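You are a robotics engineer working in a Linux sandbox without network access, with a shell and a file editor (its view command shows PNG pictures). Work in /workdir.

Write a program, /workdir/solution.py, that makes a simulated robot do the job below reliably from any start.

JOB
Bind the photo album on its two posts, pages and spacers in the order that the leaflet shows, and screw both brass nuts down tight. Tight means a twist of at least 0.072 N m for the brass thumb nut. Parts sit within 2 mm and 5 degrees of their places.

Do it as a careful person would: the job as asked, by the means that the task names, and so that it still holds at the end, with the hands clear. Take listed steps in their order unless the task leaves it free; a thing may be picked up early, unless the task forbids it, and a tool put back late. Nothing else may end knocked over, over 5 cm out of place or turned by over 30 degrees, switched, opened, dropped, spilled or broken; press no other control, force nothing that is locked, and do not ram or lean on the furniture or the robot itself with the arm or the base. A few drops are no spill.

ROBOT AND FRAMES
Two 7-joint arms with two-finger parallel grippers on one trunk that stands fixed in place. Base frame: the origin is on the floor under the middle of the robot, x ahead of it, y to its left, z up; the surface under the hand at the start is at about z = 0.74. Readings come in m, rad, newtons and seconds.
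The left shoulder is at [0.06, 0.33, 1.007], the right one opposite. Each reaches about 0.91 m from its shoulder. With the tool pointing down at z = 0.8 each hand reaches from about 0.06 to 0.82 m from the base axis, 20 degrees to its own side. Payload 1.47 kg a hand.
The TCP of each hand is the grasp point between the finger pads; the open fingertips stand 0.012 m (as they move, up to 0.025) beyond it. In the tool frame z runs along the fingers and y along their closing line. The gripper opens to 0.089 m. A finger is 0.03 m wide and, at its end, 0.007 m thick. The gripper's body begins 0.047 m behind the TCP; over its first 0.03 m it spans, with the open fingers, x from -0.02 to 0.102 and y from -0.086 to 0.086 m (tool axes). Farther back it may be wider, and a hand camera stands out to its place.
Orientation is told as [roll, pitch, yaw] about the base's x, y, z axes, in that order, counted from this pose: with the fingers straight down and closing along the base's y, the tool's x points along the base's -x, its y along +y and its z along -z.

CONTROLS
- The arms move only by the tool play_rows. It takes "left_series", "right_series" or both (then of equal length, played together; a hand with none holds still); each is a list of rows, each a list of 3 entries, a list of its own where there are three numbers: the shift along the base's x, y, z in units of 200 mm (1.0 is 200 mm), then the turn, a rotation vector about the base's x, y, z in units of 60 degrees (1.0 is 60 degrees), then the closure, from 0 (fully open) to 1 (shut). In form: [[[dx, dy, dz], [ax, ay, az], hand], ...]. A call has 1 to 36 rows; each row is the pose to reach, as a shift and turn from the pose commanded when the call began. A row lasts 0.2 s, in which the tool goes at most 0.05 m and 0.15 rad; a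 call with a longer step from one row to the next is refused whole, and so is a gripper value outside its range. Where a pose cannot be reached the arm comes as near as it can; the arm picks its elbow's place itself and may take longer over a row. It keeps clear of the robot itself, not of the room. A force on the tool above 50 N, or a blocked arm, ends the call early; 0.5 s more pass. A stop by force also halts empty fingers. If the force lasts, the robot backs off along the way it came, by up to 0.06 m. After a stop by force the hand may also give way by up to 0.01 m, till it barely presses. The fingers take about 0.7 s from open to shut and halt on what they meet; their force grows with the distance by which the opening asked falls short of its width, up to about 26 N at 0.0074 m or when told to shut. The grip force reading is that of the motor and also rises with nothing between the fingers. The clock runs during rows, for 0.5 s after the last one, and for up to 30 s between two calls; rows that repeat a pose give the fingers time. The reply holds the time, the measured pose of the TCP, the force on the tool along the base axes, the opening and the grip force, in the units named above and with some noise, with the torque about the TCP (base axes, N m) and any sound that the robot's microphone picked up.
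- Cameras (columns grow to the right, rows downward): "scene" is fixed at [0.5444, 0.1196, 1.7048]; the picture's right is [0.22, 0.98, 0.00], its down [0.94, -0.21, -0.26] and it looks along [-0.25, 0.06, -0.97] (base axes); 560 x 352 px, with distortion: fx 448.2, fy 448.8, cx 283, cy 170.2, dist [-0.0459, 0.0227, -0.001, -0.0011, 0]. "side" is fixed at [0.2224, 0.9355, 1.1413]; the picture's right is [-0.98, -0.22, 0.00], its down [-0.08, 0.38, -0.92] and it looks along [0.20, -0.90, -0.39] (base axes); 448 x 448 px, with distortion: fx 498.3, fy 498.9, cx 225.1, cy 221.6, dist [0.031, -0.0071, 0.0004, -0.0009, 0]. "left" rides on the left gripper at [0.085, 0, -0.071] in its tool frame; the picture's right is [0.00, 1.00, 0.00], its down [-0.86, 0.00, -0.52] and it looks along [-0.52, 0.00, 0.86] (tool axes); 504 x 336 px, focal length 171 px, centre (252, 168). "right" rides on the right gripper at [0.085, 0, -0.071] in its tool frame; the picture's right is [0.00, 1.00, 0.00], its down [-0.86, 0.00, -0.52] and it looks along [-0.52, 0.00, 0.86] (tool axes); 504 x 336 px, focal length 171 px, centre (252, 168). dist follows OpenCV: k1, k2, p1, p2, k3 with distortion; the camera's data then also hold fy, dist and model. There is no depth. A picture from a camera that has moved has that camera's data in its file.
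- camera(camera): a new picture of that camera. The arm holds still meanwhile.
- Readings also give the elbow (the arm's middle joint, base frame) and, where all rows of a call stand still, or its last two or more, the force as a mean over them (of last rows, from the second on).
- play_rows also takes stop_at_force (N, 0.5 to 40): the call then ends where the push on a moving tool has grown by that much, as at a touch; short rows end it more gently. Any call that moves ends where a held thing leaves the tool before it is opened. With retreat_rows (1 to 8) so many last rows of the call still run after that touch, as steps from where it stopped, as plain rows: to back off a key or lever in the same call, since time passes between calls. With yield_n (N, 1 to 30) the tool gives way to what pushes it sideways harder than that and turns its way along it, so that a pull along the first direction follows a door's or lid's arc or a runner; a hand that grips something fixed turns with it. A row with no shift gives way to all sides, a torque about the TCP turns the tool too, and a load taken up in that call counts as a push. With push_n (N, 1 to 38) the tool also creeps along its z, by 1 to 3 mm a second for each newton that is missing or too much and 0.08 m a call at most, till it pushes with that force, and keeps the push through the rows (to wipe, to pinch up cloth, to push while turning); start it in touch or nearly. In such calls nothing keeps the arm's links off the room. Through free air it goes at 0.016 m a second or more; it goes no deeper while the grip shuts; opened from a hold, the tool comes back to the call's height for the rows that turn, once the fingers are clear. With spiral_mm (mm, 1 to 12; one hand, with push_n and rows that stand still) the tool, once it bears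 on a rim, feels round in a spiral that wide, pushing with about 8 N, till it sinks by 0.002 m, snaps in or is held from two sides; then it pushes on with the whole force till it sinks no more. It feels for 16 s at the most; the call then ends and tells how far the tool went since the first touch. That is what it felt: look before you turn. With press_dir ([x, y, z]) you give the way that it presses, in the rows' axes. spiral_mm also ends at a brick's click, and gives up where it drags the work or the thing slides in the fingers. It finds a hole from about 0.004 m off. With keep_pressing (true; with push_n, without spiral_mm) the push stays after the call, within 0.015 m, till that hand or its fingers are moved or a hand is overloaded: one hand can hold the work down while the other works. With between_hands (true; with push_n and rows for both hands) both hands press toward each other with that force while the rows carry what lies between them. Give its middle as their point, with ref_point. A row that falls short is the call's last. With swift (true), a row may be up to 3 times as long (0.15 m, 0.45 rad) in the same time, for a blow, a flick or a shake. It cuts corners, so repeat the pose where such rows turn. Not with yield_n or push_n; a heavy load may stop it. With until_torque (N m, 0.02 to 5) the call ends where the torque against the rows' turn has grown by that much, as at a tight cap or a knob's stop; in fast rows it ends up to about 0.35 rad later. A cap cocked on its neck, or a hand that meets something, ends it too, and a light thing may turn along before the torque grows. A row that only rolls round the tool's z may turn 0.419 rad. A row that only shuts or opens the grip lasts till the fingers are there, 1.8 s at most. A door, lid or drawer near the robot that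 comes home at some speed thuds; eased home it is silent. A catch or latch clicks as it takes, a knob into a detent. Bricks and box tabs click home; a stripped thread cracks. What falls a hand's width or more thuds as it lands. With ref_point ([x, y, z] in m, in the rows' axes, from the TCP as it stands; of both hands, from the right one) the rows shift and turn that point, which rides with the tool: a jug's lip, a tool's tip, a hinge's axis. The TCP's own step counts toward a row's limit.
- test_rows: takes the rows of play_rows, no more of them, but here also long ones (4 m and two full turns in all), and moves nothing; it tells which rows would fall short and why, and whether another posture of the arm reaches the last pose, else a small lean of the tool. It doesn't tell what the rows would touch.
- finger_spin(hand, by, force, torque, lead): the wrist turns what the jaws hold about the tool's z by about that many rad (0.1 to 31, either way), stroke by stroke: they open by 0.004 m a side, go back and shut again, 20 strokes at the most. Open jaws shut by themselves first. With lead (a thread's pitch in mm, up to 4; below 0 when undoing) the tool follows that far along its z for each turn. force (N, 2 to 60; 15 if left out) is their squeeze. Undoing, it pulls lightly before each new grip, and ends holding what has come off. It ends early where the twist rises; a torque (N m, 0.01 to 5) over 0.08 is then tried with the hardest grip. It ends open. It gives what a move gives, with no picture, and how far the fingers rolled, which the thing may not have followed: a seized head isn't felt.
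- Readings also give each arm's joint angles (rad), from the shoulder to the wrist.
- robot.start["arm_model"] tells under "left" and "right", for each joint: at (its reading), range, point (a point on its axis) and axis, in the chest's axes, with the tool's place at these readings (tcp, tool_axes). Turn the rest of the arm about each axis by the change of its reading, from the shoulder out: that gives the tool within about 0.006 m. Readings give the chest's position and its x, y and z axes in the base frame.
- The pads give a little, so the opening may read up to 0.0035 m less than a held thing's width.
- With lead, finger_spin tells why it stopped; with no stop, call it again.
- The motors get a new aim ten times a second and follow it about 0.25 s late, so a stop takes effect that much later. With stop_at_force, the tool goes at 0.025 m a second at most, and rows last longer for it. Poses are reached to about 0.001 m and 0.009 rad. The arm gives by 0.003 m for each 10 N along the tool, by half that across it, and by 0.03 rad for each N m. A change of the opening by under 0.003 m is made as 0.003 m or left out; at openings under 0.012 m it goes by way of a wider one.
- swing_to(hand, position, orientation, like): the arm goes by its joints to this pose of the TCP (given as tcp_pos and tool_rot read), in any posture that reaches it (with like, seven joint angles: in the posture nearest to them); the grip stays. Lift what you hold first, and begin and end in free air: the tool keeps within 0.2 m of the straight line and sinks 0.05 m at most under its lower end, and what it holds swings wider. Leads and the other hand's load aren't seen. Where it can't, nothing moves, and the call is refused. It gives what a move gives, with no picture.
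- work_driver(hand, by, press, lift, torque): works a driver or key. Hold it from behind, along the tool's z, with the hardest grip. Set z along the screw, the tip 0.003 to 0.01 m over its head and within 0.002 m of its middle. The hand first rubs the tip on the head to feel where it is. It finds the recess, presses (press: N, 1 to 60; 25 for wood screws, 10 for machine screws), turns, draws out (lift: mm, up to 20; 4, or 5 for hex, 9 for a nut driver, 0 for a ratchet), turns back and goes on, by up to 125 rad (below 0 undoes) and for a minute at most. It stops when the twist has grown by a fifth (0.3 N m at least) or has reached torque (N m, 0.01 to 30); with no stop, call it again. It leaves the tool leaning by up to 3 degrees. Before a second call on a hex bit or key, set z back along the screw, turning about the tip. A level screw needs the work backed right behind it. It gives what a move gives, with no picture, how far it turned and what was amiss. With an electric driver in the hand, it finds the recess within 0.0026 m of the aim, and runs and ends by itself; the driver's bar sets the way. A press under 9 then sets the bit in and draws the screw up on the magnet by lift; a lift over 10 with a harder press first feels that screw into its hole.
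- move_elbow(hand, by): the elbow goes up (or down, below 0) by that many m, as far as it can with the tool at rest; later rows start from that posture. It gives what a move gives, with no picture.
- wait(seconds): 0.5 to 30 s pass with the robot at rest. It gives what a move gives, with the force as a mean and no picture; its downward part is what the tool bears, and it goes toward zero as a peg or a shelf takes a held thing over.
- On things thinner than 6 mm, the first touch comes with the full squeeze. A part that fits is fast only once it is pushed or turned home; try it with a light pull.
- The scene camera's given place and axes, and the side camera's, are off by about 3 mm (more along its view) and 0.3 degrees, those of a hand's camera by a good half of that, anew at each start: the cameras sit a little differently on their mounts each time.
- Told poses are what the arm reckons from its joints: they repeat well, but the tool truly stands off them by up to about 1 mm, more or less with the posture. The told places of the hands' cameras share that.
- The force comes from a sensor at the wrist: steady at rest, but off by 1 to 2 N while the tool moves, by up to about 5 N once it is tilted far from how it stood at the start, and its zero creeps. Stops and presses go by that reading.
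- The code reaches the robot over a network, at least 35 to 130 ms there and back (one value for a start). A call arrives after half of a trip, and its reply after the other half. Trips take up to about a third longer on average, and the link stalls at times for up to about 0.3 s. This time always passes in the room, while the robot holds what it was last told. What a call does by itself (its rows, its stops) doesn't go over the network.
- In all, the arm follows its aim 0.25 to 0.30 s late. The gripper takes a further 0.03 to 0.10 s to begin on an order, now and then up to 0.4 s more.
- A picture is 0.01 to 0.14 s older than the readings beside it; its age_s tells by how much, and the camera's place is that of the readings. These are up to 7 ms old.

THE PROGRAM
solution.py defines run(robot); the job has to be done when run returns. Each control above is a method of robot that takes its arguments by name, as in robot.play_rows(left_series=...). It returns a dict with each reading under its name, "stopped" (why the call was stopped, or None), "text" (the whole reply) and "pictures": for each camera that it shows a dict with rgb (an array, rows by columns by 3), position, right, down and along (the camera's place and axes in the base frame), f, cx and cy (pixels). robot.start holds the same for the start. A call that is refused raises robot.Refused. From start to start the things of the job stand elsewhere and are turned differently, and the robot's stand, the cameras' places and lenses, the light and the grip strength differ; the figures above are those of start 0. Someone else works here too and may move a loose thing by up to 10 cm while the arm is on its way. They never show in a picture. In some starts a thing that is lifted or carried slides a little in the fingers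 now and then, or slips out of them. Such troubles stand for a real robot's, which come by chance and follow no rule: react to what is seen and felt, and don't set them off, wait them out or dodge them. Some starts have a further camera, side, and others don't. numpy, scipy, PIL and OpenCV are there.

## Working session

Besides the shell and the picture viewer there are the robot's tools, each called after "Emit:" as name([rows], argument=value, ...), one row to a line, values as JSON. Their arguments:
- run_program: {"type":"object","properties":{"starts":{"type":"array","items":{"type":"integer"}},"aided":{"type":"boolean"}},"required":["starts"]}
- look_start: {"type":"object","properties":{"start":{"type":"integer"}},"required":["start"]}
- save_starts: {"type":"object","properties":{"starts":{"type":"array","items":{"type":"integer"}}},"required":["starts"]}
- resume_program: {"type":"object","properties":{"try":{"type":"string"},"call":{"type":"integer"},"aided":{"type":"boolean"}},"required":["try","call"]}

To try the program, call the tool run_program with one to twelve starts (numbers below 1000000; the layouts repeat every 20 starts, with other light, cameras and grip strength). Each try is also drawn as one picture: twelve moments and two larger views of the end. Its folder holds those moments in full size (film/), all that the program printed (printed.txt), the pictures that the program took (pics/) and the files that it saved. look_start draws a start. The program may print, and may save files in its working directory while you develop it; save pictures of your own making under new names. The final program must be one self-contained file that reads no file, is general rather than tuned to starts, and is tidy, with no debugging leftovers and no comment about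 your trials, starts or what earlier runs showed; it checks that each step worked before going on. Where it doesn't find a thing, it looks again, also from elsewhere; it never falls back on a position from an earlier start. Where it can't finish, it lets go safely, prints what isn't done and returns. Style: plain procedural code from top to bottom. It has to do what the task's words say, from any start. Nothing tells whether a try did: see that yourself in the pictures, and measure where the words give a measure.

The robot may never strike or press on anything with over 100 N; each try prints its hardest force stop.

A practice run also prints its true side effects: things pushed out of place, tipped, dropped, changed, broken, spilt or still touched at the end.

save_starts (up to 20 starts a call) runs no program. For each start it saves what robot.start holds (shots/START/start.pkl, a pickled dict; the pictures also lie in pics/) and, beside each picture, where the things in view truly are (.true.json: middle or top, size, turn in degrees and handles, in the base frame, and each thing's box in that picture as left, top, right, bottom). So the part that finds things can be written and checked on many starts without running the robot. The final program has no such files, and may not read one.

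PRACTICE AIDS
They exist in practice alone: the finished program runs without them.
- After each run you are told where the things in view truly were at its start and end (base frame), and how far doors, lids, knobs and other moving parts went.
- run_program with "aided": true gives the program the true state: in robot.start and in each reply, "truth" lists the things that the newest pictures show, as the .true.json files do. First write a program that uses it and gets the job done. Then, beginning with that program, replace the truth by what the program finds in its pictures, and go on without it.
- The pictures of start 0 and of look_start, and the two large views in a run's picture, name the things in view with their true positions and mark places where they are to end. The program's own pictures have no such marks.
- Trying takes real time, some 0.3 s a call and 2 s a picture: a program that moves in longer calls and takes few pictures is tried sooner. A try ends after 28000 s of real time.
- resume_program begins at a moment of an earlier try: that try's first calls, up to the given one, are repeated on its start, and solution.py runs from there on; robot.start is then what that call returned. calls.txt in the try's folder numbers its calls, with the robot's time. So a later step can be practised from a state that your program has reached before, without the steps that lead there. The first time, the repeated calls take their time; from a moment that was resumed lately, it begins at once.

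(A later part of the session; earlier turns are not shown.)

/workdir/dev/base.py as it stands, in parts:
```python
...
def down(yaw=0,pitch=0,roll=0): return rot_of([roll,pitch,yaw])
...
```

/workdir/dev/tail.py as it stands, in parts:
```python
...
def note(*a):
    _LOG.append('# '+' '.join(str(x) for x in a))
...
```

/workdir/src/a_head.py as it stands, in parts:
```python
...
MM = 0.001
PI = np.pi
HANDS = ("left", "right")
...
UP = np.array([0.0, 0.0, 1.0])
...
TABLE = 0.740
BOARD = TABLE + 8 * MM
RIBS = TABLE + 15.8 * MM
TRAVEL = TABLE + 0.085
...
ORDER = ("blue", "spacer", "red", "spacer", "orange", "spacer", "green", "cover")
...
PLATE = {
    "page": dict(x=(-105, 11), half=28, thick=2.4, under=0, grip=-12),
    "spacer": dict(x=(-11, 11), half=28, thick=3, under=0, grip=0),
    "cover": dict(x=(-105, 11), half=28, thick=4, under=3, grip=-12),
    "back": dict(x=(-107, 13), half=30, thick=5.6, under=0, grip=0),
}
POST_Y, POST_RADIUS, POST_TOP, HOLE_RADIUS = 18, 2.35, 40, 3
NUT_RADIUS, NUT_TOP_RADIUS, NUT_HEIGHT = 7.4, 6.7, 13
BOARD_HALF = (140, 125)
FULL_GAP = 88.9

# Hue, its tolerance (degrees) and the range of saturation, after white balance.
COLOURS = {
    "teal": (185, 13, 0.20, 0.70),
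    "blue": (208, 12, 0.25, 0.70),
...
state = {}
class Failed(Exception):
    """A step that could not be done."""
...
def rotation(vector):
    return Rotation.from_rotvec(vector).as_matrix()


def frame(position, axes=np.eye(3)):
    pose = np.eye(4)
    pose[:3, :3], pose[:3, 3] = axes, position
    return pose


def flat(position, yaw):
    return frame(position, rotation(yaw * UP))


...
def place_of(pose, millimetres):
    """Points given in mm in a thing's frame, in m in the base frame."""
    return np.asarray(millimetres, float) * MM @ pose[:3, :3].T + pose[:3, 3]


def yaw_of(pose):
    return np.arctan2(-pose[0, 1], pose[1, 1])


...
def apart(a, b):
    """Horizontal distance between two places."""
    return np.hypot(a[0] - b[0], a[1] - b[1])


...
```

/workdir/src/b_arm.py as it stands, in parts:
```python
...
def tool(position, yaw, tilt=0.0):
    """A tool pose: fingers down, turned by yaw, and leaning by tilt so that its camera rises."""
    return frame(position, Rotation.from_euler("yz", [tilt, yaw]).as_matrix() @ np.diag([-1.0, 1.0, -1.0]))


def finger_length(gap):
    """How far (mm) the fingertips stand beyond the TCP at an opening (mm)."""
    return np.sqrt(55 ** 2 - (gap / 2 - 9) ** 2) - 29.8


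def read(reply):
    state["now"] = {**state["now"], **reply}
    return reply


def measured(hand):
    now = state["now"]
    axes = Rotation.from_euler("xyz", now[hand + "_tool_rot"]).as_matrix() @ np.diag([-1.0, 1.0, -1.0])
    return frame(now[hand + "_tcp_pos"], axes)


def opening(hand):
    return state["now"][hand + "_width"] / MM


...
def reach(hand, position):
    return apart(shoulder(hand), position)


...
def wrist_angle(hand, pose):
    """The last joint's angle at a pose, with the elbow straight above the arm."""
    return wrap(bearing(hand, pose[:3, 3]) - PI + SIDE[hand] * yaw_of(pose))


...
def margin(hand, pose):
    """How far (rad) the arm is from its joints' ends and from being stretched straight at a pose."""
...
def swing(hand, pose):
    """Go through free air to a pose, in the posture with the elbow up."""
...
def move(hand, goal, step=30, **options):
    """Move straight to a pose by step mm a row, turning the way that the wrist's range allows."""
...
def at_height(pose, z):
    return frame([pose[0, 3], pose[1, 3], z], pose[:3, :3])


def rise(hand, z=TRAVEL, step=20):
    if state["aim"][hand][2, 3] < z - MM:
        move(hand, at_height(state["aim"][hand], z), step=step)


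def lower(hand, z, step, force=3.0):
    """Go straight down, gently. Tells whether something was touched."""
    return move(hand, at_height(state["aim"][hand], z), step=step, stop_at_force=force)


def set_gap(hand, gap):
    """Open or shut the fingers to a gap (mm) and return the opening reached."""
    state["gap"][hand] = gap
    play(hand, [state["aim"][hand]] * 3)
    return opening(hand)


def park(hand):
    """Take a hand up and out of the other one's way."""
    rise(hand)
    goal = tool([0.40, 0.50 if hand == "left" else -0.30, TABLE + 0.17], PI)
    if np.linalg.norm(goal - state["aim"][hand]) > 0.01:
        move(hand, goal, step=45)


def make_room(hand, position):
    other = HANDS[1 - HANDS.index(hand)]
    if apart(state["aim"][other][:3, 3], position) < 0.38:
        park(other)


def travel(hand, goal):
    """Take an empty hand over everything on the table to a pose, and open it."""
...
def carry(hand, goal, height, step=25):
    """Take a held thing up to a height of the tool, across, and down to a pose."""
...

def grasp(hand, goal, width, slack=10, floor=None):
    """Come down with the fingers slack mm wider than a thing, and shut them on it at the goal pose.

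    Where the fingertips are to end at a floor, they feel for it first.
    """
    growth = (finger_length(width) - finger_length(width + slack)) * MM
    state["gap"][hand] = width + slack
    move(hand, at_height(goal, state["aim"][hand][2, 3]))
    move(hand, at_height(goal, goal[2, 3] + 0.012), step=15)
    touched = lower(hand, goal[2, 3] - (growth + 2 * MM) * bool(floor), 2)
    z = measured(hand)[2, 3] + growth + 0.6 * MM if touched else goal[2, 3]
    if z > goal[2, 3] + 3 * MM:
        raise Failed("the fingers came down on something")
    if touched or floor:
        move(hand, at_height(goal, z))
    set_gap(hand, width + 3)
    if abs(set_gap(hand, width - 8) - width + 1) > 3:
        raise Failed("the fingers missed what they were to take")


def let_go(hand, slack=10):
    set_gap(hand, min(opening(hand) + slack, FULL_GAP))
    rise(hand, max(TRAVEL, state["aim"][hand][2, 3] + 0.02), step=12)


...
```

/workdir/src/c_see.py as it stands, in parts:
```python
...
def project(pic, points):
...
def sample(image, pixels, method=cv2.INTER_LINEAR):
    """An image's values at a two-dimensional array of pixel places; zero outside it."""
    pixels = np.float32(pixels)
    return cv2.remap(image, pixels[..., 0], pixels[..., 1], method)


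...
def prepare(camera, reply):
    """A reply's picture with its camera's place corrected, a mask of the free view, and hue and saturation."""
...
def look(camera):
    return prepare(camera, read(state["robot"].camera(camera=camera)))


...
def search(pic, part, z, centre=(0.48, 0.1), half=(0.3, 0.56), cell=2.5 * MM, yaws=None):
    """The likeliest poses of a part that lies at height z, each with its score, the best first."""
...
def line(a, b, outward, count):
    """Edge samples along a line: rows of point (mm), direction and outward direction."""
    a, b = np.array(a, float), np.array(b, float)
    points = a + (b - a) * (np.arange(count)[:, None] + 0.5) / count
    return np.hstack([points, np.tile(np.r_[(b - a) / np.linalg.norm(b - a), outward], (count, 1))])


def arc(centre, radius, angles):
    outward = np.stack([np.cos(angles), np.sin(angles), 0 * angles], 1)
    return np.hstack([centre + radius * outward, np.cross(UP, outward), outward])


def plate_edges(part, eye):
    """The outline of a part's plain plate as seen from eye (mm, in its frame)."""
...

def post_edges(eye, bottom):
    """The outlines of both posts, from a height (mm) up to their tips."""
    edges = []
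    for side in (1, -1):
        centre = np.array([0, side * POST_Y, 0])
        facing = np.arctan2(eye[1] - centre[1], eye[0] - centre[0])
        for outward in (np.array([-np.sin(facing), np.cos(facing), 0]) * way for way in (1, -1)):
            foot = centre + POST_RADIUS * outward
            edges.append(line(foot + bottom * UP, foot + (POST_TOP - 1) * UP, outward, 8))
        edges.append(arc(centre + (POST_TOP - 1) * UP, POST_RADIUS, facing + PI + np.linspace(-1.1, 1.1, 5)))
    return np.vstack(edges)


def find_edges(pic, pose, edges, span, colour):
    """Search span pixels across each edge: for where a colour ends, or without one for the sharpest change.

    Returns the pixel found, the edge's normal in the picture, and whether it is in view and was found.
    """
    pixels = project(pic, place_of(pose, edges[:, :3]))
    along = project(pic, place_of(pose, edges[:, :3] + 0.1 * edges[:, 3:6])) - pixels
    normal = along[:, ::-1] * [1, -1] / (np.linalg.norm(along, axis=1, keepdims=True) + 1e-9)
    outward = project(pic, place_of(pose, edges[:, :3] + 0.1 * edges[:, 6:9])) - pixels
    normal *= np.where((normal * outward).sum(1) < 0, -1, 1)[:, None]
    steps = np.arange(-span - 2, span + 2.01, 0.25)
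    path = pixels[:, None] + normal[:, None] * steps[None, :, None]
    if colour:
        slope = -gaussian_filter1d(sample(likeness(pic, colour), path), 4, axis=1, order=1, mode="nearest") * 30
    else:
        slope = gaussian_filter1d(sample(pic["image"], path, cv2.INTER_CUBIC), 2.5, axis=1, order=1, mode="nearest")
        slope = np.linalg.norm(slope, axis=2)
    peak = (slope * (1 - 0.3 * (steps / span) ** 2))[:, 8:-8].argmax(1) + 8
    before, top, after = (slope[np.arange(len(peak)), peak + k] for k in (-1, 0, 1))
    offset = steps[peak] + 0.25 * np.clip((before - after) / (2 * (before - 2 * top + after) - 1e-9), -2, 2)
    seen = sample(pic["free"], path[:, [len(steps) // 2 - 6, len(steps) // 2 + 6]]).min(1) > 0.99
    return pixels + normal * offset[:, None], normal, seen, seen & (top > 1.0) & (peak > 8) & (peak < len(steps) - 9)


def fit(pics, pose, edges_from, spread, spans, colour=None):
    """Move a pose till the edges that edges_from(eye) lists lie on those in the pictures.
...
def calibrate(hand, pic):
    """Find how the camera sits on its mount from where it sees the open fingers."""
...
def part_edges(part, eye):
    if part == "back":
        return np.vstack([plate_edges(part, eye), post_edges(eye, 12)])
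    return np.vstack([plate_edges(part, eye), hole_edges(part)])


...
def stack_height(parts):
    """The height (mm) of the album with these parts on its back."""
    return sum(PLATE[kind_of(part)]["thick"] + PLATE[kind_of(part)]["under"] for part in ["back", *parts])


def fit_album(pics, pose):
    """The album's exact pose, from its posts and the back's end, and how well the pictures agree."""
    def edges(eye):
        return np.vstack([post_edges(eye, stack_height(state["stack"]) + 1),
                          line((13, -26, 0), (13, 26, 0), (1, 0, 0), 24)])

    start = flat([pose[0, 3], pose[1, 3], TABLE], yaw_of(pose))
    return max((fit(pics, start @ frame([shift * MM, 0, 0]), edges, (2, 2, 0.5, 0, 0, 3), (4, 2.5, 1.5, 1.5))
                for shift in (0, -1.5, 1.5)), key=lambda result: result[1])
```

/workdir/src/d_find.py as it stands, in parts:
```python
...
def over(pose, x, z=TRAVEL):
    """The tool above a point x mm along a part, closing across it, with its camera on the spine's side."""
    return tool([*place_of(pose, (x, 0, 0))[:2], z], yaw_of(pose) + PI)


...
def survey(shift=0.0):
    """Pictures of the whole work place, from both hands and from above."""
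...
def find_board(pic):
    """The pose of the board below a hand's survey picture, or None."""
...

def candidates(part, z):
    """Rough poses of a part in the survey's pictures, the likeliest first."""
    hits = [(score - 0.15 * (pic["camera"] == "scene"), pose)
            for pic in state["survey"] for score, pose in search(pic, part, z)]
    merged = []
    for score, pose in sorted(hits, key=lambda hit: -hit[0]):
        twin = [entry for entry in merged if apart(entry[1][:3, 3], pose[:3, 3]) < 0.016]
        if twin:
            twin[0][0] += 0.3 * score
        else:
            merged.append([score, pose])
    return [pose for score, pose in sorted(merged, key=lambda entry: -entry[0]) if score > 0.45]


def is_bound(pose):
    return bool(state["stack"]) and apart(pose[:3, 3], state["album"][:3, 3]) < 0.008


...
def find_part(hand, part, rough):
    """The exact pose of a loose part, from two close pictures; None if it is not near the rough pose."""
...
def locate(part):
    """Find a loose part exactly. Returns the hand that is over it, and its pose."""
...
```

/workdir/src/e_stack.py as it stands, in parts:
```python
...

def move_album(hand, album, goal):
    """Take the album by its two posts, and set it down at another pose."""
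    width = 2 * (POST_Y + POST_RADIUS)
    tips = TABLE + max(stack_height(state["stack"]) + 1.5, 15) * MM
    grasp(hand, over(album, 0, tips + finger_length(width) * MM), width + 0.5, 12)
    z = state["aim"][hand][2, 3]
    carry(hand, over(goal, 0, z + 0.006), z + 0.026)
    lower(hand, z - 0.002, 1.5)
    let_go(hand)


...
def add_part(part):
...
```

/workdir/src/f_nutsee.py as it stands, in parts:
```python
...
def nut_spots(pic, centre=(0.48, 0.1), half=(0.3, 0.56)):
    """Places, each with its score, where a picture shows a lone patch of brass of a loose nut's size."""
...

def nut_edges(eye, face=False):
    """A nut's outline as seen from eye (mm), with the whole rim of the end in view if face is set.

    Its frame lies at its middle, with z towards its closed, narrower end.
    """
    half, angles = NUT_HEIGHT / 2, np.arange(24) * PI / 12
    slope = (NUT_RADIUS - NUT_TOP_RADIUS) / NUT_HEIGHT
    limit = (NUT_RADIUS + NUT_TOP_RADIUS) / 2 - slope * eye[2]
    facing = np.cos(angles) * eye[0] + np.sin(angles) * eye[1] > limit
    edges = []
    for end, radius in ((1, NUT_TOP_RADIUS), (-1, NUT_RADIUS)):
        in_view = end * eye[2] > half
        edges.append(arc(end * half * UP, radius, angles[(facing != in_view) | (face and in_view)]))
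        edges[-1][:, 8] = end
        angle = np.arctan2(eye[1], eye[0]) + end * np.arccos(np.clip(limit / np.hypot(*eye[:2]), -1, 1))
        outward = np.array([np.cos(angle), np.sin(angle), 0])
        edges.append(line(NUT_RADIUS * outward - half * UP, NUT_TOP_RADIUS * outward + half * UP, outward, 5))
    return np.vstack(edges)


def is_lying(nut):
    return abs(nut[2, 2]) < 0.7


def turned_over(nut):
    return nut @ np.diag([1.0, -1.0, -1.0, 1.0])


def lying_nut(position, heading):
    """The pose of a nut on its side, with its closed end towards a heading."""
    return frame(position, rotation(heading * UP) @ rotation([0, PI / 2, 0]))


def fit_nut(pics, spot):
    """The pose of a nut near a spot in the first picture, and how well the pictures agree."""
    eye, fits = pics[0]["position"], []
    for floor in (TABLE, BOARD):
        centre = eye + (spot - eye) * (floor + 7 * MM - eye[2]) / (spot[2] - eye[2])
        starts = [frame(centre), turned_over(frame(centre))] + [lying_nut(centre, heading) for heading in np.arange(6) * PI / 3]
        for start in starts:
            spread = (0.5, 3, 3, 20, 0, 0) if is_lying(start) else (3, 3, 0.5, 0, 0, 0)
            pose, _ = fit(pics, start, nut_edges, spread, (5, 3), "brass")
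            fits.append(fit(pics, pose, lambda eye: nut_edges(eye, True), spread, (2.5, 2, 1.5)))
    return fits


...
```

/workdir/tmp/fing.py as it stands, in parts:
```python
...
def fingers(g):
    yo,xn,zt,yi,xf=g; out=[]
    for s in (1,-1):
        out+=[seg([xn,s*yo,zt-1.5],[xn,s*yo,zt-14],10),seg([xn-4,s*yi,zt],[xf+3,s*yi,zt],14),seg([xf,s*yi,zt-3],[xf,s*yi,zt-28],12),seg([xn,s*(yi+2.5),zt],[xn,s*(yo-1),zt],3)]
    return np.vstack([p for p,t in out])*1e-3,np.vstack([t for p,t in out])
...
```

```bash
cd /workdir; python3 - <<'E'
s=open('src/f_nutsee.py').read()
i=s.index('def fit_nut')
s=s[:i]+'''def nut_view(position, yaw):
    """The tool's pose from which its camera looks down at a nut aslant, with the pads' line across the view."""
    return tool([*(position[:2] + 0.005 * np.array([np.cos(yaw), np.sin(yaw)])), max(position[2], BOARD) + 0.06], yaw)


def hole_depth(pic, nut):
    """How dark the middle of a nut's -z end is against its rim: over 0.3 for a hole, near 0 for a closed end."""
    rings = [arc((0, 0, -NUT_HEIGHT / 2), radius, np.arange(16) * PI / 8)[:, :3] for radius in (1.2, 4.6)]
    middle, rim = sample(pic["hsv"][..., 2], project(pic, place_of(nut, rings)))
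    return 1 - middle.mean() / max(np.percentile(rim, 35), 0.01)


def fit_nut(pics, spot):
    """The pose of a nut, either way round, near a spot in the first picture, and how well the pictures agree."""
    eye, fits = pics[0]["position"], []
    for floor in (TABLE, BOARD, RIBS, TABLE + stack_height(state["stack"]) * MM):
        centre = eye + (spot - eye) * (floor + 7 * MM - eye[2]) / (spot[2] - eye[2])
        for start in [frame(centre), turned_over(frame(centre))] + [lying_nut(centre, k * PI / 3) for k in range(6)]:
            spread = (0.5, 3, 3, 20, 0, 0) if is_lying(start) else (3, 3, 0.5, 0, 0, 0)
            pose, _ = fit(pics, start, nut_edges, spread, (5, 3), "brass")
            pose, share = fit(pics, pose, lambda eye: nut_edges(eye, True), spread, (2.5, 2, 1.5))
            fits.append((pose, share - 0.03 * is_lying(start)))
    return max(fits, key=lambda result: result[1])


def examine_nut(hand, spot):
    """Look from several sides at a loose nut near a spot. Returns its pose and the pictures, or None."""
    for _ in range(3):
        travel(hand, nut_view(spot, PI))
        pics = [look(hand)]
        hits = nut_spots(pics[0], spot, (0.13, 0.13))
        if not hits:
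            return None
        rough, spot = spot, max(hits, key=lambda hit: hit[0] - 3 * apart(hit[1], spot))[1]
        if apart(spot, rough) < 0.015:
            break
    for yaw in (PI - 1.3, PI + 1.3):
        move(hand, nut_view(spot, yaw))
        pics.append(look(hand))
    nut, share = fit_nut(pics, spot)
    if share < 0.5:
        return None
    if not is_lying(nut):
        upright = frame(nut[:3, 3])
        has_hole = max(hole_depth(pic, turned_over(upright)) for pic in pics) > 0.2
        return turned_over(upright) if has_hole else upright, pics
    ends = []
    for pose in (nut, turned_over(nut)):
        views = [nut_view(nut[:3, 3], np.arctan2(pose[1, 2], pose[0, 2]) + aside) for aside in (0, 0.3, -0.3)]
        move(hand, next(view for view in views if abs(wrist_angle(hand, view)) < 2.9))
        pics.append(look(hand))
        ends.append((hole_depth(pics[-1], pose), pose))
    return max(ends, key=lambda end: end[0])[1], pics


def loose_nuts():
    """The places at which the survey's pictures show loose nuts, the likeliest first."""
    far = max(board[0, 3] for board in state["boards"]) + 0.16
    hits = [hit for pic in state["survey"] for hit in nut_spots(pic) if hit[1][0] < far]
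    return [spot for score, spot in merged(hits, 0.016) if score > 0.5]


def locate_nut():
    """Find a loose nut exactly. Returns the hand that is over it, its pose and the close pictures of it."""
    for shift in (None, 0.0, -0.08, 0.05):
        if shift is not None:
            survey(shift)
            state["nuts"] = loose_nuts()
        while state["nuts"]:
            spot = state["nuts"].pop(0)
            hand = "right" if 0.2 < reach("right", spot) < 0.69 else "left"
            found = examine_nut(hand, spot)
            if found:
                state["nuts"] = [other for other in state["nuts"] if apart(other, found[0][:3, 3]) > 0.015]
                return hand, *found
    raise Failed("no loose nut was found")


'''
open('src/f_nutsee.py','w').write(s)

s=open('src/d_find.py').read()
a=s.index('def candidates'); b=s.index('def is_bound')
s=s[:a]+'''def merged(hits, distance):
    """Hits (score, place, ...) from several pictures, each thing once, the best first; agreement adds to the score."""
    kept = []
    for hit in sorted(hits, key=lambda hit: -hit[0]):
        twins = [entry for entry in kept if apart(entry[1], hit[1]) < distance]
        if twins:
            twins[0][0] += 0.3 * hit[0]
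        else:
            kept.append(list(hit))
    return sorted(kept, key=lambda entry: -entry[0])


def candidates(part, z):
    """Rough poses of a part in the survey's pictures, the likeliest first."""
    hits = [(score - 0.15 * (pic["camera"] == "scene"), pose[:3, 3], pose)
            for pic in state["survey"] for score, pose in search(pic, part, z)]
    return [pose for score, _, pose in merged(hits, 0.016) if score > 0.45]


'''+s[b:]
open('src/d_find.py','w').write(s)

s=open('src/b_arm.py').read()
s=s.replace('''def grasp(hand, goal, width, slack=10, floor=None):
    """Come down with the fingers slack mm wider than a thing, and shut them on it at the goal pose.

    Where the fingertips are to end at a floor, they feel for it first.
    """''','''def grasp(hand, goal, width, slack=10, floor=False, spare=3):
    """Come down with the fingers slack mm wider than a thing, and shut them on it at the goal pose.

    Where the fingertips are to end at a floor, they feel for it first. They may be held up spare mm too high.
    """''')
s=s.replace("goal[2, 3] + 0.012), step=15)","goal[2, 3] + (9 + spare) * MM), step=15)").replace("* bool(floor), 2)","* floor, 2)").replace("if z > goal[2, 3] + 3 * MM:","if z > goal[2, 3] + spare * MM:")
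open('src/b_arm.py','w').write(s)

s=open('src/c_see.py').read()
a=s.index('def post_edges'); b=s.index('def find_edges')
s=s[:a]+'''def post_edges(eye, bottom, side):
    """The outline of a post, from a height (mm) up to its tip."""
    centre = np.array([0, side * POST_Y, 0])
    facing = np.arctan2(eye[1] - centre[1], eye[0] - centre[0])
    edges = [arc(centre + (POST_TOP - 1) * UP, POST_RADIUS, facing + PI + np.linspace(-1.1, 1.1, 5))]
    for outward in (np.array([-np.sin(facing), np.cos(facing), 0]) * way for way in (1, -1)):
        foot = centre + POST_RADIUS * outward
        edges.append(line(foot + bottom * UP, foot + (POST_TOP - 1) * UP, outward, 8))
    return np.vstack(edges)


NUTEDGES
'''+s[b:]
f=open('src/f_nutsee.py').read()
a=f.index('def nut_edges'); b=f.index('def is_lying')
s=s.replace('NUTEDGES\n',f[a:b]); open('src/f_nutsee.py','w').write(f[:a]+f[b:])
s=s.replace("np.vstack([plate_edges(part, eye), post_edges(eye, 12)])","np.vstack([plate_edges(part, eye), post_edges(eye, 12, 1), post_edges(eye, 12, -1)])")
a=s.index('def fit_album')
s=s[:a]+'''def nut_seat(side):
    """The middle (mm, in the album's frame) of a nut that is screwed down."""
    return np.array([0, side * POST_Y, stack_height(ORDER) + NUT_HEIGHT / 2])


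def album_edges(eye):
    """The back's end, and each post or the nut on it."""
    edges = [line((13, -26, 0), (13, 26, 0), (1, 0, 0), 24)]
    for side in (1, -1):
        if side in state["capped"]:
            edges.append(nut_edges(eye - nut_seat(side), True) + np.r_[nut_seat(side), np.zeros(6)])
        else:
            edges.append(post_edges(eye, stack_height(state["stack"]) + 1, side))
    return np.vstack(edges)


def fit_album(pics, pose):
    """The album's exact pose from a close guess, and how well the pictures agree."""
    start = flat([pose[0, 3], pose[1, 3], TABLE], yaw_of(pose))
    return max((fit(pics, start @ frame([shift * MM, 0, 0]), album_edges, (2, 2, 0.5, 0, 0, 3), (4, 2.5, 1.5, 1.5))
                for shift in (0, -1.5, 1.5)), key=lambda result: result[1])


'''
open('src/c_see.py','w').write(s)
E
cat > src/g_nuts.py <<'E'
# ---------------------------------------------------------------- picking up the nuts

def covers(pose, xs, half, points):
    """Which points lie over a rectangle (mm) in a pose's frame."""
    local = place_of(np.linalg.inv(pose), points / MM) / MM
    return (xs[0] < local[..., 0]) & (local[..., 0] < xs[1]) & (np.abs(local[..., 1]) < half)


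def clutter(pics, goal, floor):
    """The share of the fingertips' footprint at a tool pose in which something rises above the floor."""
    tips = [[(x, side * y, 0) for x in range(-16, 17, 2)] for y in range(10, 23, 3) for side in (1, -1)]
    points = place_of(at_height(goal, floor + 8 * MM), tips)
    blocked = np.min([sample(pic["hsv"][..., 1], project(pic, points)) for pic in pics], 0) > 0.33
    if floor < BOARD - 4 * MM:
        for board in state["boards"]:
            blocked |= covers(board, (-BOARD_HALF[0], BOARD_HALF[0]), BOARD_HALF[1], points)
    return blocked.mean() + 3 * covers(state["album"], (-120, 20), 37, points).mean() * (floor < RIBS + 4 * MM)


def nut_grips(nut):
    """Ways to take a nut: its cost, the tool's yaw, the nut's place along the tool's x (mm) and its width (mm).

    A nut that is to be tipped is held at the fingers' edge, which then goes down first; a lying one with its
    hole to that side. The costlier ways only serve to get it out of a tight place.
    """
    yaws = PI + np.arange(-12, 12) * PI / 12
    if is_lying(nut):
        yaw = np.arctan2(nut[1, 2], nut[0, 2]) + PI
        return ([(0, yaw + aside, -9, 14.5) for aside in (0, 0.12, -0.12)]
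                + [(0.05, yaw + turn * PI / 2, x, NUT_HEIGHT) for turn in (1, -1) for x in (0, 8, -8)]
                + [(0.05, yaw + turn, x, 14.5) for turn in (0, PI) for x in (0, 8, -8)])
    best = 0 if nut[2, 2] > 0 else -8
    return [(0.05 * (x != best) + 0.004 * abs(yaw - PI), yaw, x, 14.5) for yaw in yaws for x in (0, 8, -8)]


def pick_nut(hand, nut, pics):
    """Take a nut where the fingers have room. Returns its pose in the tool's frame."""
    floor = nut[2, 3] - (7 if is_lying(nut) else NUT_HEIGHT / 2) * MM
    ways = []
    for cost, yaw, x, width in nut_grips(nut):
        goal = tool([*nut[:2, 3], floor + (finger_length(width) + 2.5) * MM], yaw) @ frame([-x * MM, 0, 0])
        ways.append((cost + clutter(pics, goal, floor) + 9 * (abs(wrist_angle(hand, goal)) > 2.95), goal, width))
    _, goal, width = min(ways, key=lambda way: way[0])
    grasp(hand, goal, width, 9, spare=8)
    return np.linalg.inv(measured(hand)) @ nut


def set_nut_down(hand, tilt):
    """Put the held nut on a free part of the cover's board, with the tool leaning by tilt so that it tips over."""
    spots = [place_of(state["boards"][1], (-85, y, 0)) for y in (20, -20, 60, -60)]
    goals = [tool([*spot[:2], BOARD + 0.028], NUT_TIP_YAW if tilt else PI, tilt) for spot in spots]
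    goal = max(goals, key=lambda goal: min(margin(hand, goal), 0.2)
               + 10 * min([apart(goal[:3, 3], other) for other in state["nuts"]] + [0.07]))
    high = at_height(goal, TABLE + 0.135)
    rise(hand, high[2, 3], step=10)
    make_room(hand, goal[:3, 3])
    swing(hand, high)
    move(hand, at_height(goal, goal[2, 3] + 0.014), step=15)
    if not lower(hand, goal[2, 3] - 0.008, 1.5, 2):
        raise Failed("the nut did not touch the board")
    move(hand, at_height(goal, measured(hand)[2, 3] + 1.5 * MM))
    set_gap(hand, opening(hand) + 4)
    set_gap(hand, 32)
    spot = place_of(measured(hand), (-8 * bool(tilt), 0, 19))
    state["nuts"].insert(0, spot)
    rise(hand, high[2, 3], step=10)
    swing(hand, tool([*spot[:2], high[2, 3]], PI))


def fetch_nut():
    """Take a loose nut into the right hand, upright and well centred. Returns its pose in the tool's frame."""
    for _ in range(7):
        hand, nut, pics = locate_nut()
        hold = pick_nut(hand, nut, pics)
        x, _, z = hold[:3, 3] / MM
        if hand == "right" and hold[2, 2] < -0.9 and abs(x) < 3 and z < finger_length(14.5) - 1:
            return hold
        can_tip = hand == "right" and x < -5 and (hold[2, 2] > 0.9 or hold[0, 2] > 0.9)
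        set_nut_down(hand, NUT_TIP * can_tip)
    raise Failed("a nut could not be stood upright")


# ---------------------------------------------------------------- screwing

def fit_held_nut(pic, hold):
    """An upright nut's pose in the tool's frame, and how well the picture agrees. The pads centre it."""
    squared = frame([hold[0, 3], 0, hold[2, 3]], np.diag([1.0, -1.0, -1.0]))
    whole = dict(pic, free=np.ones_like(pic["free"]))
    pose, share = max((fit([whole], pic["tool"] @ squared @ frame([shift * MM, 0, 0]), lambda eye: nut_edges(eye, True),
                           (1.5, 0.3, 0.4, 0, 0, 0), (2.5, 1.5, 1.5)) for shift in (0, 2, -2)), key=lambda result: result[1])
    return np.linalg.inv(pic["tool"]) @ pose, share


def put_on_post(hold, side):
    """Carry the held nut to a post and lower it till its thread rests on the post's."""
    def holding_at(x, y, z):
        pose = over(state["album"], 0)
        middle = place_of(state["album"], (x, side * POST_Y + y, z + NUT_HEIGHT / 2))
        return frame(middle - pose[:3, :3] @ hold[:3, 3], pose[:3, :3])

    for attempt, (x, y) in enumerate(((0, 0), (0.9, 0), (-0.9, 0), (0, 0), (0, 0.9), (0, -0.9), (1.8, 0), (-1.8, 0))):
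        if attempt % 3 == 0:
            view = holding_at(-35, -side * POST_Y, POST_TOP + 9)
            carry("right", view, view[2, 3])
            pic = look("right")
            hold, _ = fit_held_nut(pic, hold)
            album, share = fit_album([pic], state["album"])
            if share < 0.5:
                raise Failed("the album is not where it was")
            state["album"] = album
        above = holding_at(x, y, POST_TOP + 6)
        move("right", above, step=12)
        lower("right", above[2, 3] - 0.013, 1.2)
        depth = (above[2, 3] - measured("right")[2, 3]) / MM - 6
        note("depth", depth)
        if 2 < depth < 6:
            return
        rise("right", above[2, 3], step=3)
    raise Failed("the nut did not go over the post")


def spin(by, torque):
    """Turn the nut between the right fingers. Returns how far they rolled, and whether the twist was reached."""
    reply = read(state["robot"].finger_spin(hand="right", by=by, force=15, lead=0.8 * np.sign(by), torque=torque))
    state["aim"]["right"], state["gap"]["right"] = measured("right"), opening("right")
    return abs(reply["fingers rolled"]), "torque asked" in (reply["stopped"] or "")


def screw_down():
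    turned = 0
    for by in (31, 14, 3, 3, 3):
        rolled, tight = spin(by, 0.11)
        turned += rolled
        note("spin", rolled, tight, turned)
        if tight and rolled < 1:
            return
    raise Failed("the nut did not come tight")


def measure_album(hand):
    """Measure the album again, with the cover on, after it may have turned."""
    pics = []
    for x in (-10, -55):
        travel(hand, over(state["album"], x, TRAVEL + 0.005))
        pics.append(look(hand))
    seat = state["album"] @ frame([0, 0, (stack_height(ORDER) - PLATE["cover"]["thick"]) * MM])
    cover, _ = fit(pics, seat, lambda eye: plate_edges("cover", eye), (4, 4, 0.5, 0, 0, 6), (12, 8, 5, 3), "teal")
    state["album"], share = fit_album(pics, cover)
    return pics


def add_nut(side):
    hold = fetch_nut()
    put_on_post(hold, side)
    screw_down()
    let_go("right")
    state["capped"].append(side)
    measure_album("right")


E
python3 - <<'E'
s=open('/workdir/src/a_head.py').read()
s=s.replace("FULL_GAP = 88.9\n","FULL_GAP = 88.9\n\n# The tool's lean, and its yaw, at which a nut that is let go tips over by a quarter turn.\nNUT_TIP, NUT_TIP_YAW = np.radians(62), np.radians(120)\n")
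open('/workdir/src/a_head.py','w').write(s)
s=open('/workdir/src/e_stack.py').read()
s=s.replace('''def move_album''','''def binding_place():
    """Where to bind the album: aslant, with its tail beside the pages' board, which keeps it from turning with the nuts."""
    board = state["boards"][0]
    for slant in np.radians([20, 25, 30, 35, 40]):
        corner = rotation(-slant * UP) @ [-107, 30, 0]
        place = place_of(board, np.array([15 - BOARD_HALF[0], -BOARD_HALF[1] - 4, 0]) - corner)
        if reach("right", place) < 0.68:
            break
    return flat([*place[:2], TABLE], yaw_of(board) - slant)


def move_album''')
open('/workdir/src/e_stack.py','w').write(s)
E
cat > dev/ehead.py <<'E'

def start_up(robot):
    start=robot.start
    state.update(robot=robot, now=start, model=start["arm_model"], mount={}, balance={}, stack=[], lost={}, taken=[], nuts=[], capped=[], gap={h:FULL_GAP for h in HANDS})
    state["aim"]={h:measured(h) for h in HANDS}
    for h in HANDS: calibrate(h, prepare(h,start))

def resume_up(robot):
    start=robot.start
    state.update(robot=robot, now=dict(start), mount={}, balance={}, stack=list(ORDER), lost={}, taken=[], nuts=[], capped=[], gap={h:FULL_GAP for h in HANDS})
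    state['model']=start.get('arm_model')
    state["aim"]={h:measured(h) for h in HANDS}

E
cat > dev/e6b.py <<'E'
def run(robot):
    start_up(robot)
    survey()
    state["boards"]=[find_board(p) for p in state["survey"][:2]]
    target=binding_place()
    hand,back=locate('back')
    move_album(hand,back,target)
    state['album']=find_part(hand,'back',target)
    for part in ORDER: add_part(part)
    for side in (1,-1): add_nut(side)
    park('left'); park('right'); look('scene')
E
cat dev/ehead.py dev/e6b.py > dev/e6.py
echo "TRACE=['locate','is_seated','thread_on','centre_on','fit_album','calibrate','grasp','fit_held','find_part','fit_nut','find_board','examine_nut','fit_held_nut','pick_nut','loose_nuts','hole_depth','binding_place','put_on_post']" > dev/trace.py
./build.sh dev/e6.py; grep -n "'fingers rolled'\|fingers_rolled" runs/018_start4/log.txt | tail -1 | cut -c1-600
```

```text
1264 solution.py
44:# ['stopped', 'text', 'clock', 'left_tcp_pos', 'left_tool_rot', 'left_ft_force', 'left_mean force', 'left_wrist_torque', 'left_width', 'left_grasp_force', 'left_joint angles', 'left_elbow', 'right_tcp_pos', 'right_tool_rot', 'right_ft_force', 'right_mean force', 'right_wrist_torque', 'right_width', 'right_grasp_force', 'right_joint angles', 'right_elbow', 'chest position', 'chest axes', 'fingers rolled', 'strokes', 'truth', 'pictures']
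```

Emit:
run_program(starts=[0,4], aided=true)

```text
start 0: the program ran to its end; ended at 754 s after 328 calls; force stops 0; side effects: none; picture: runs/022_start0/film.png
truly, at the start (base frame, m): album back middle [0.398, 0.178, 0.76], turned 65.0 degrees; lake page middle [0.453, 0.33, 0.759], turned -90.0 degrees; spacer strip middle [0.48, 0.025, 0.757], turned -90.0 degrees; poppies page middle [0.317, 0.44, 0.759], turned -90.0 degrees; spacer strip middle [0.425, 0.025, 0.757], turned -90.0 degrees; sunset page middle [0.453, 0.44, 0.759], turned -90.0 degrees; spacer strip middle [0.37, 0.025, 0.757], turned -90.0 degrees; daisies page middle [0.317, 0.33, 0.759], turned -90.0 degrees; album cover middle [0.435, -0.09, 0.756], turned -90.0 degrees; brass thumb nut middle [0.304, -0.053, 0.754], turned -146.0 degrees; brass thumb nut middle [0.484, 0.099, 0.746], turned -150.0 degrees; album cover board middle [0.39, -0.035, 0.748], turned -90.0 degrees; cardboard base middle [0.411, -0.249, 0.745], turned 81.0 degrees; album page board middle [0.39, 0.385, 0.748], turned -90.0 degrees; photo album leaflet middle [0.675, 0.189, 0.873], turned -97.0 degrees
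truly, at the end (base frame, m): album back middle [0.309, 0.202, 0.76], turned -114.0 degrees; lake page middle [0.304, 0.203, 0.749], turned -113.0 degrees; spacer strip middle [0.352, 0.182, 0.755], turned -114.0 degrees; poppies page middle [0.305, 0.204, 0.754], turned -114.0 degrees; spacer strip middle [0.352, 0.183, 0.75], turned -114.0 degrees; sunset page middle [0.304, 0.204, 0.76], turned -114.0 degrees; spacer strip middle [0.352, 0.183, 0.761], turned -114.0 degrees; daisies page middle [0.304, 0.204, 0.765], turned -114.0 degrees; album cover middle [0.309, 0.203, 0.768], turned -114.0 degrees; brass thumb nut middle [0.359, 0.199, 0.778], turned 176.0 degrees; brass thumb nut middle [0.345, 0.166, 0.778], turned -103.0 degrees; cardboard base middle [0.411, -0.249, 0.745], turned 81.0 degrees; album page board middle [0.39, 0.385, 0.748], turned -90.0 degrees; album cover board middle [0.39, -0.035, 0.748], turned -90.0 degrees; photo album leaflet middle [0.675, 0.189, 0.873], turned -97.0 degrees
blue NOT seated
spacer NOT seated
clock 754 cpu 17 pics 76

start 4: the program ran to its end; ended at 343 s after 253 calls; force stops 0; side effects: none; picture: runs/022_start4/film.png
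truly, at the start (base frame, m): album back middle [0.567, 0.129, 0.76], turned -54.0 degrees; lake page middle [0.603, 0.28, 0.759], turned -90.0 degrees; spacer strip middle [0.644, -0.026, 0.757], turned -91.0 degrees; poppies page middle [0.467, 0.39, 0.759], turned -90.0 degrees; spacer strip middle [0.589, -0.026, 0.757], turned -91.0 degrees; sunset page middle [0.603, 0.39, 0.759], turned -90.0 degrees; spacer strip middle [0.534, -0.025, 0.757], turned -91.0 degrees; daisies page middle [0.467, 0.28, 0.759], turned -90.0 degrees; album cover middle [0.598, -0.141, 0.756], turned -91.0 degrees; brass thumb nut middle [0.403, -0.121, 0.747], turned -81.0 degrees; brass thumb nut middle [0.475, -0.07, 0.754], turned -179.0 degrees; album cover board middle [0.554, -0.086, 0.748], turned -91.0 degrees; album page board middle [0.54, 0.335, 0.748], turned -90.0 degrees; cardboard base middle [0.55, -0.3, 0.745], turned 95.0 degrees; photo album leaflet middle [0.855, 0.218, 0.873], turned -103.0 degrees
truly, at the end (base frame, m): album back middle [0.463, 0.159, 0.76], turned -109.0 degrees; lake page middle [0.458, 0.161, 0.749], turned -108.0 degrees; spacer strip middle [0.507, 0.144, 0.761], turned -109.0 degrees; poppies page middle [0.458, 0.16, 0.754], turned -109.0 degrees; spacer strip middle [0.507, 0.144, 0.75], turned -108.0 degrees; sunset page middle [0.458, 0.16, 0.76], turned -109.0 degrees; spacer strip middle [0.507, 0.144, 0.755], turned -109.0 degrees; daisies page middle [0.458, 0.16, 0.765], turned -108.0 degrees; album cover middle [0.463, 0.159, 0.768], turned -108.0 degrees; brass thumb nut middle [0.375, -0.061, 0.747], turned -173.0 degrees; brass thumb nut middle [0.475, -0.07, 0.754], turned -179.0 degrees; album cover board middle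 [0.554, -0.086, 0.748], turned -91.0 degrees; cardboard base middle [0.55, -0.3, 0.745], turned 95.0 degrees; album page board middle [0.54, 0.335, 0.748], turned -90.0 degrees; photo album leaflet middle [0.855, 0.218, 0.873], turned -103.0 degrees
Traceback (most recent call last):
  File "solution.py", line 1259, in run
    try: _run(_Proxy(robot))
         ~~~~^^^^^^^^^^^^^^^
  File "solution.py", line 1173, in run
    for side in (1,-1): add_nut(side)
                        ~~~~~~~^^^^^^
  File "solution.py", line 1143, in add_nut
    hold = fetch_nut()
  File "solution.py", line 1064, in fetch_nut
    hold = pick_nut(hand, nut, pics)
  File "solution.py", line 1243, in wrapped
    try: r=fn(*a,**k)
           ~~^^^^^^^^
  File "solution.py", line 1034, in pick_nut
    grasp(hand, goal, width, 9, spare=8)
    ~~~~~^^^^^^^^^^^^^^^^^^^^^^^^^^^^^^^
  File "solution.py", line 1243, in wrapped
    try: r=fn(*a,**k)
           ~~^^^^^^^^
  File "solution.py", line 320, in grasp
    raise Failed("the fingers missed what they were to take")
<run_path>.Failed: the fingers missed what they were to take

clock 343 cpu 14 pics 63
```

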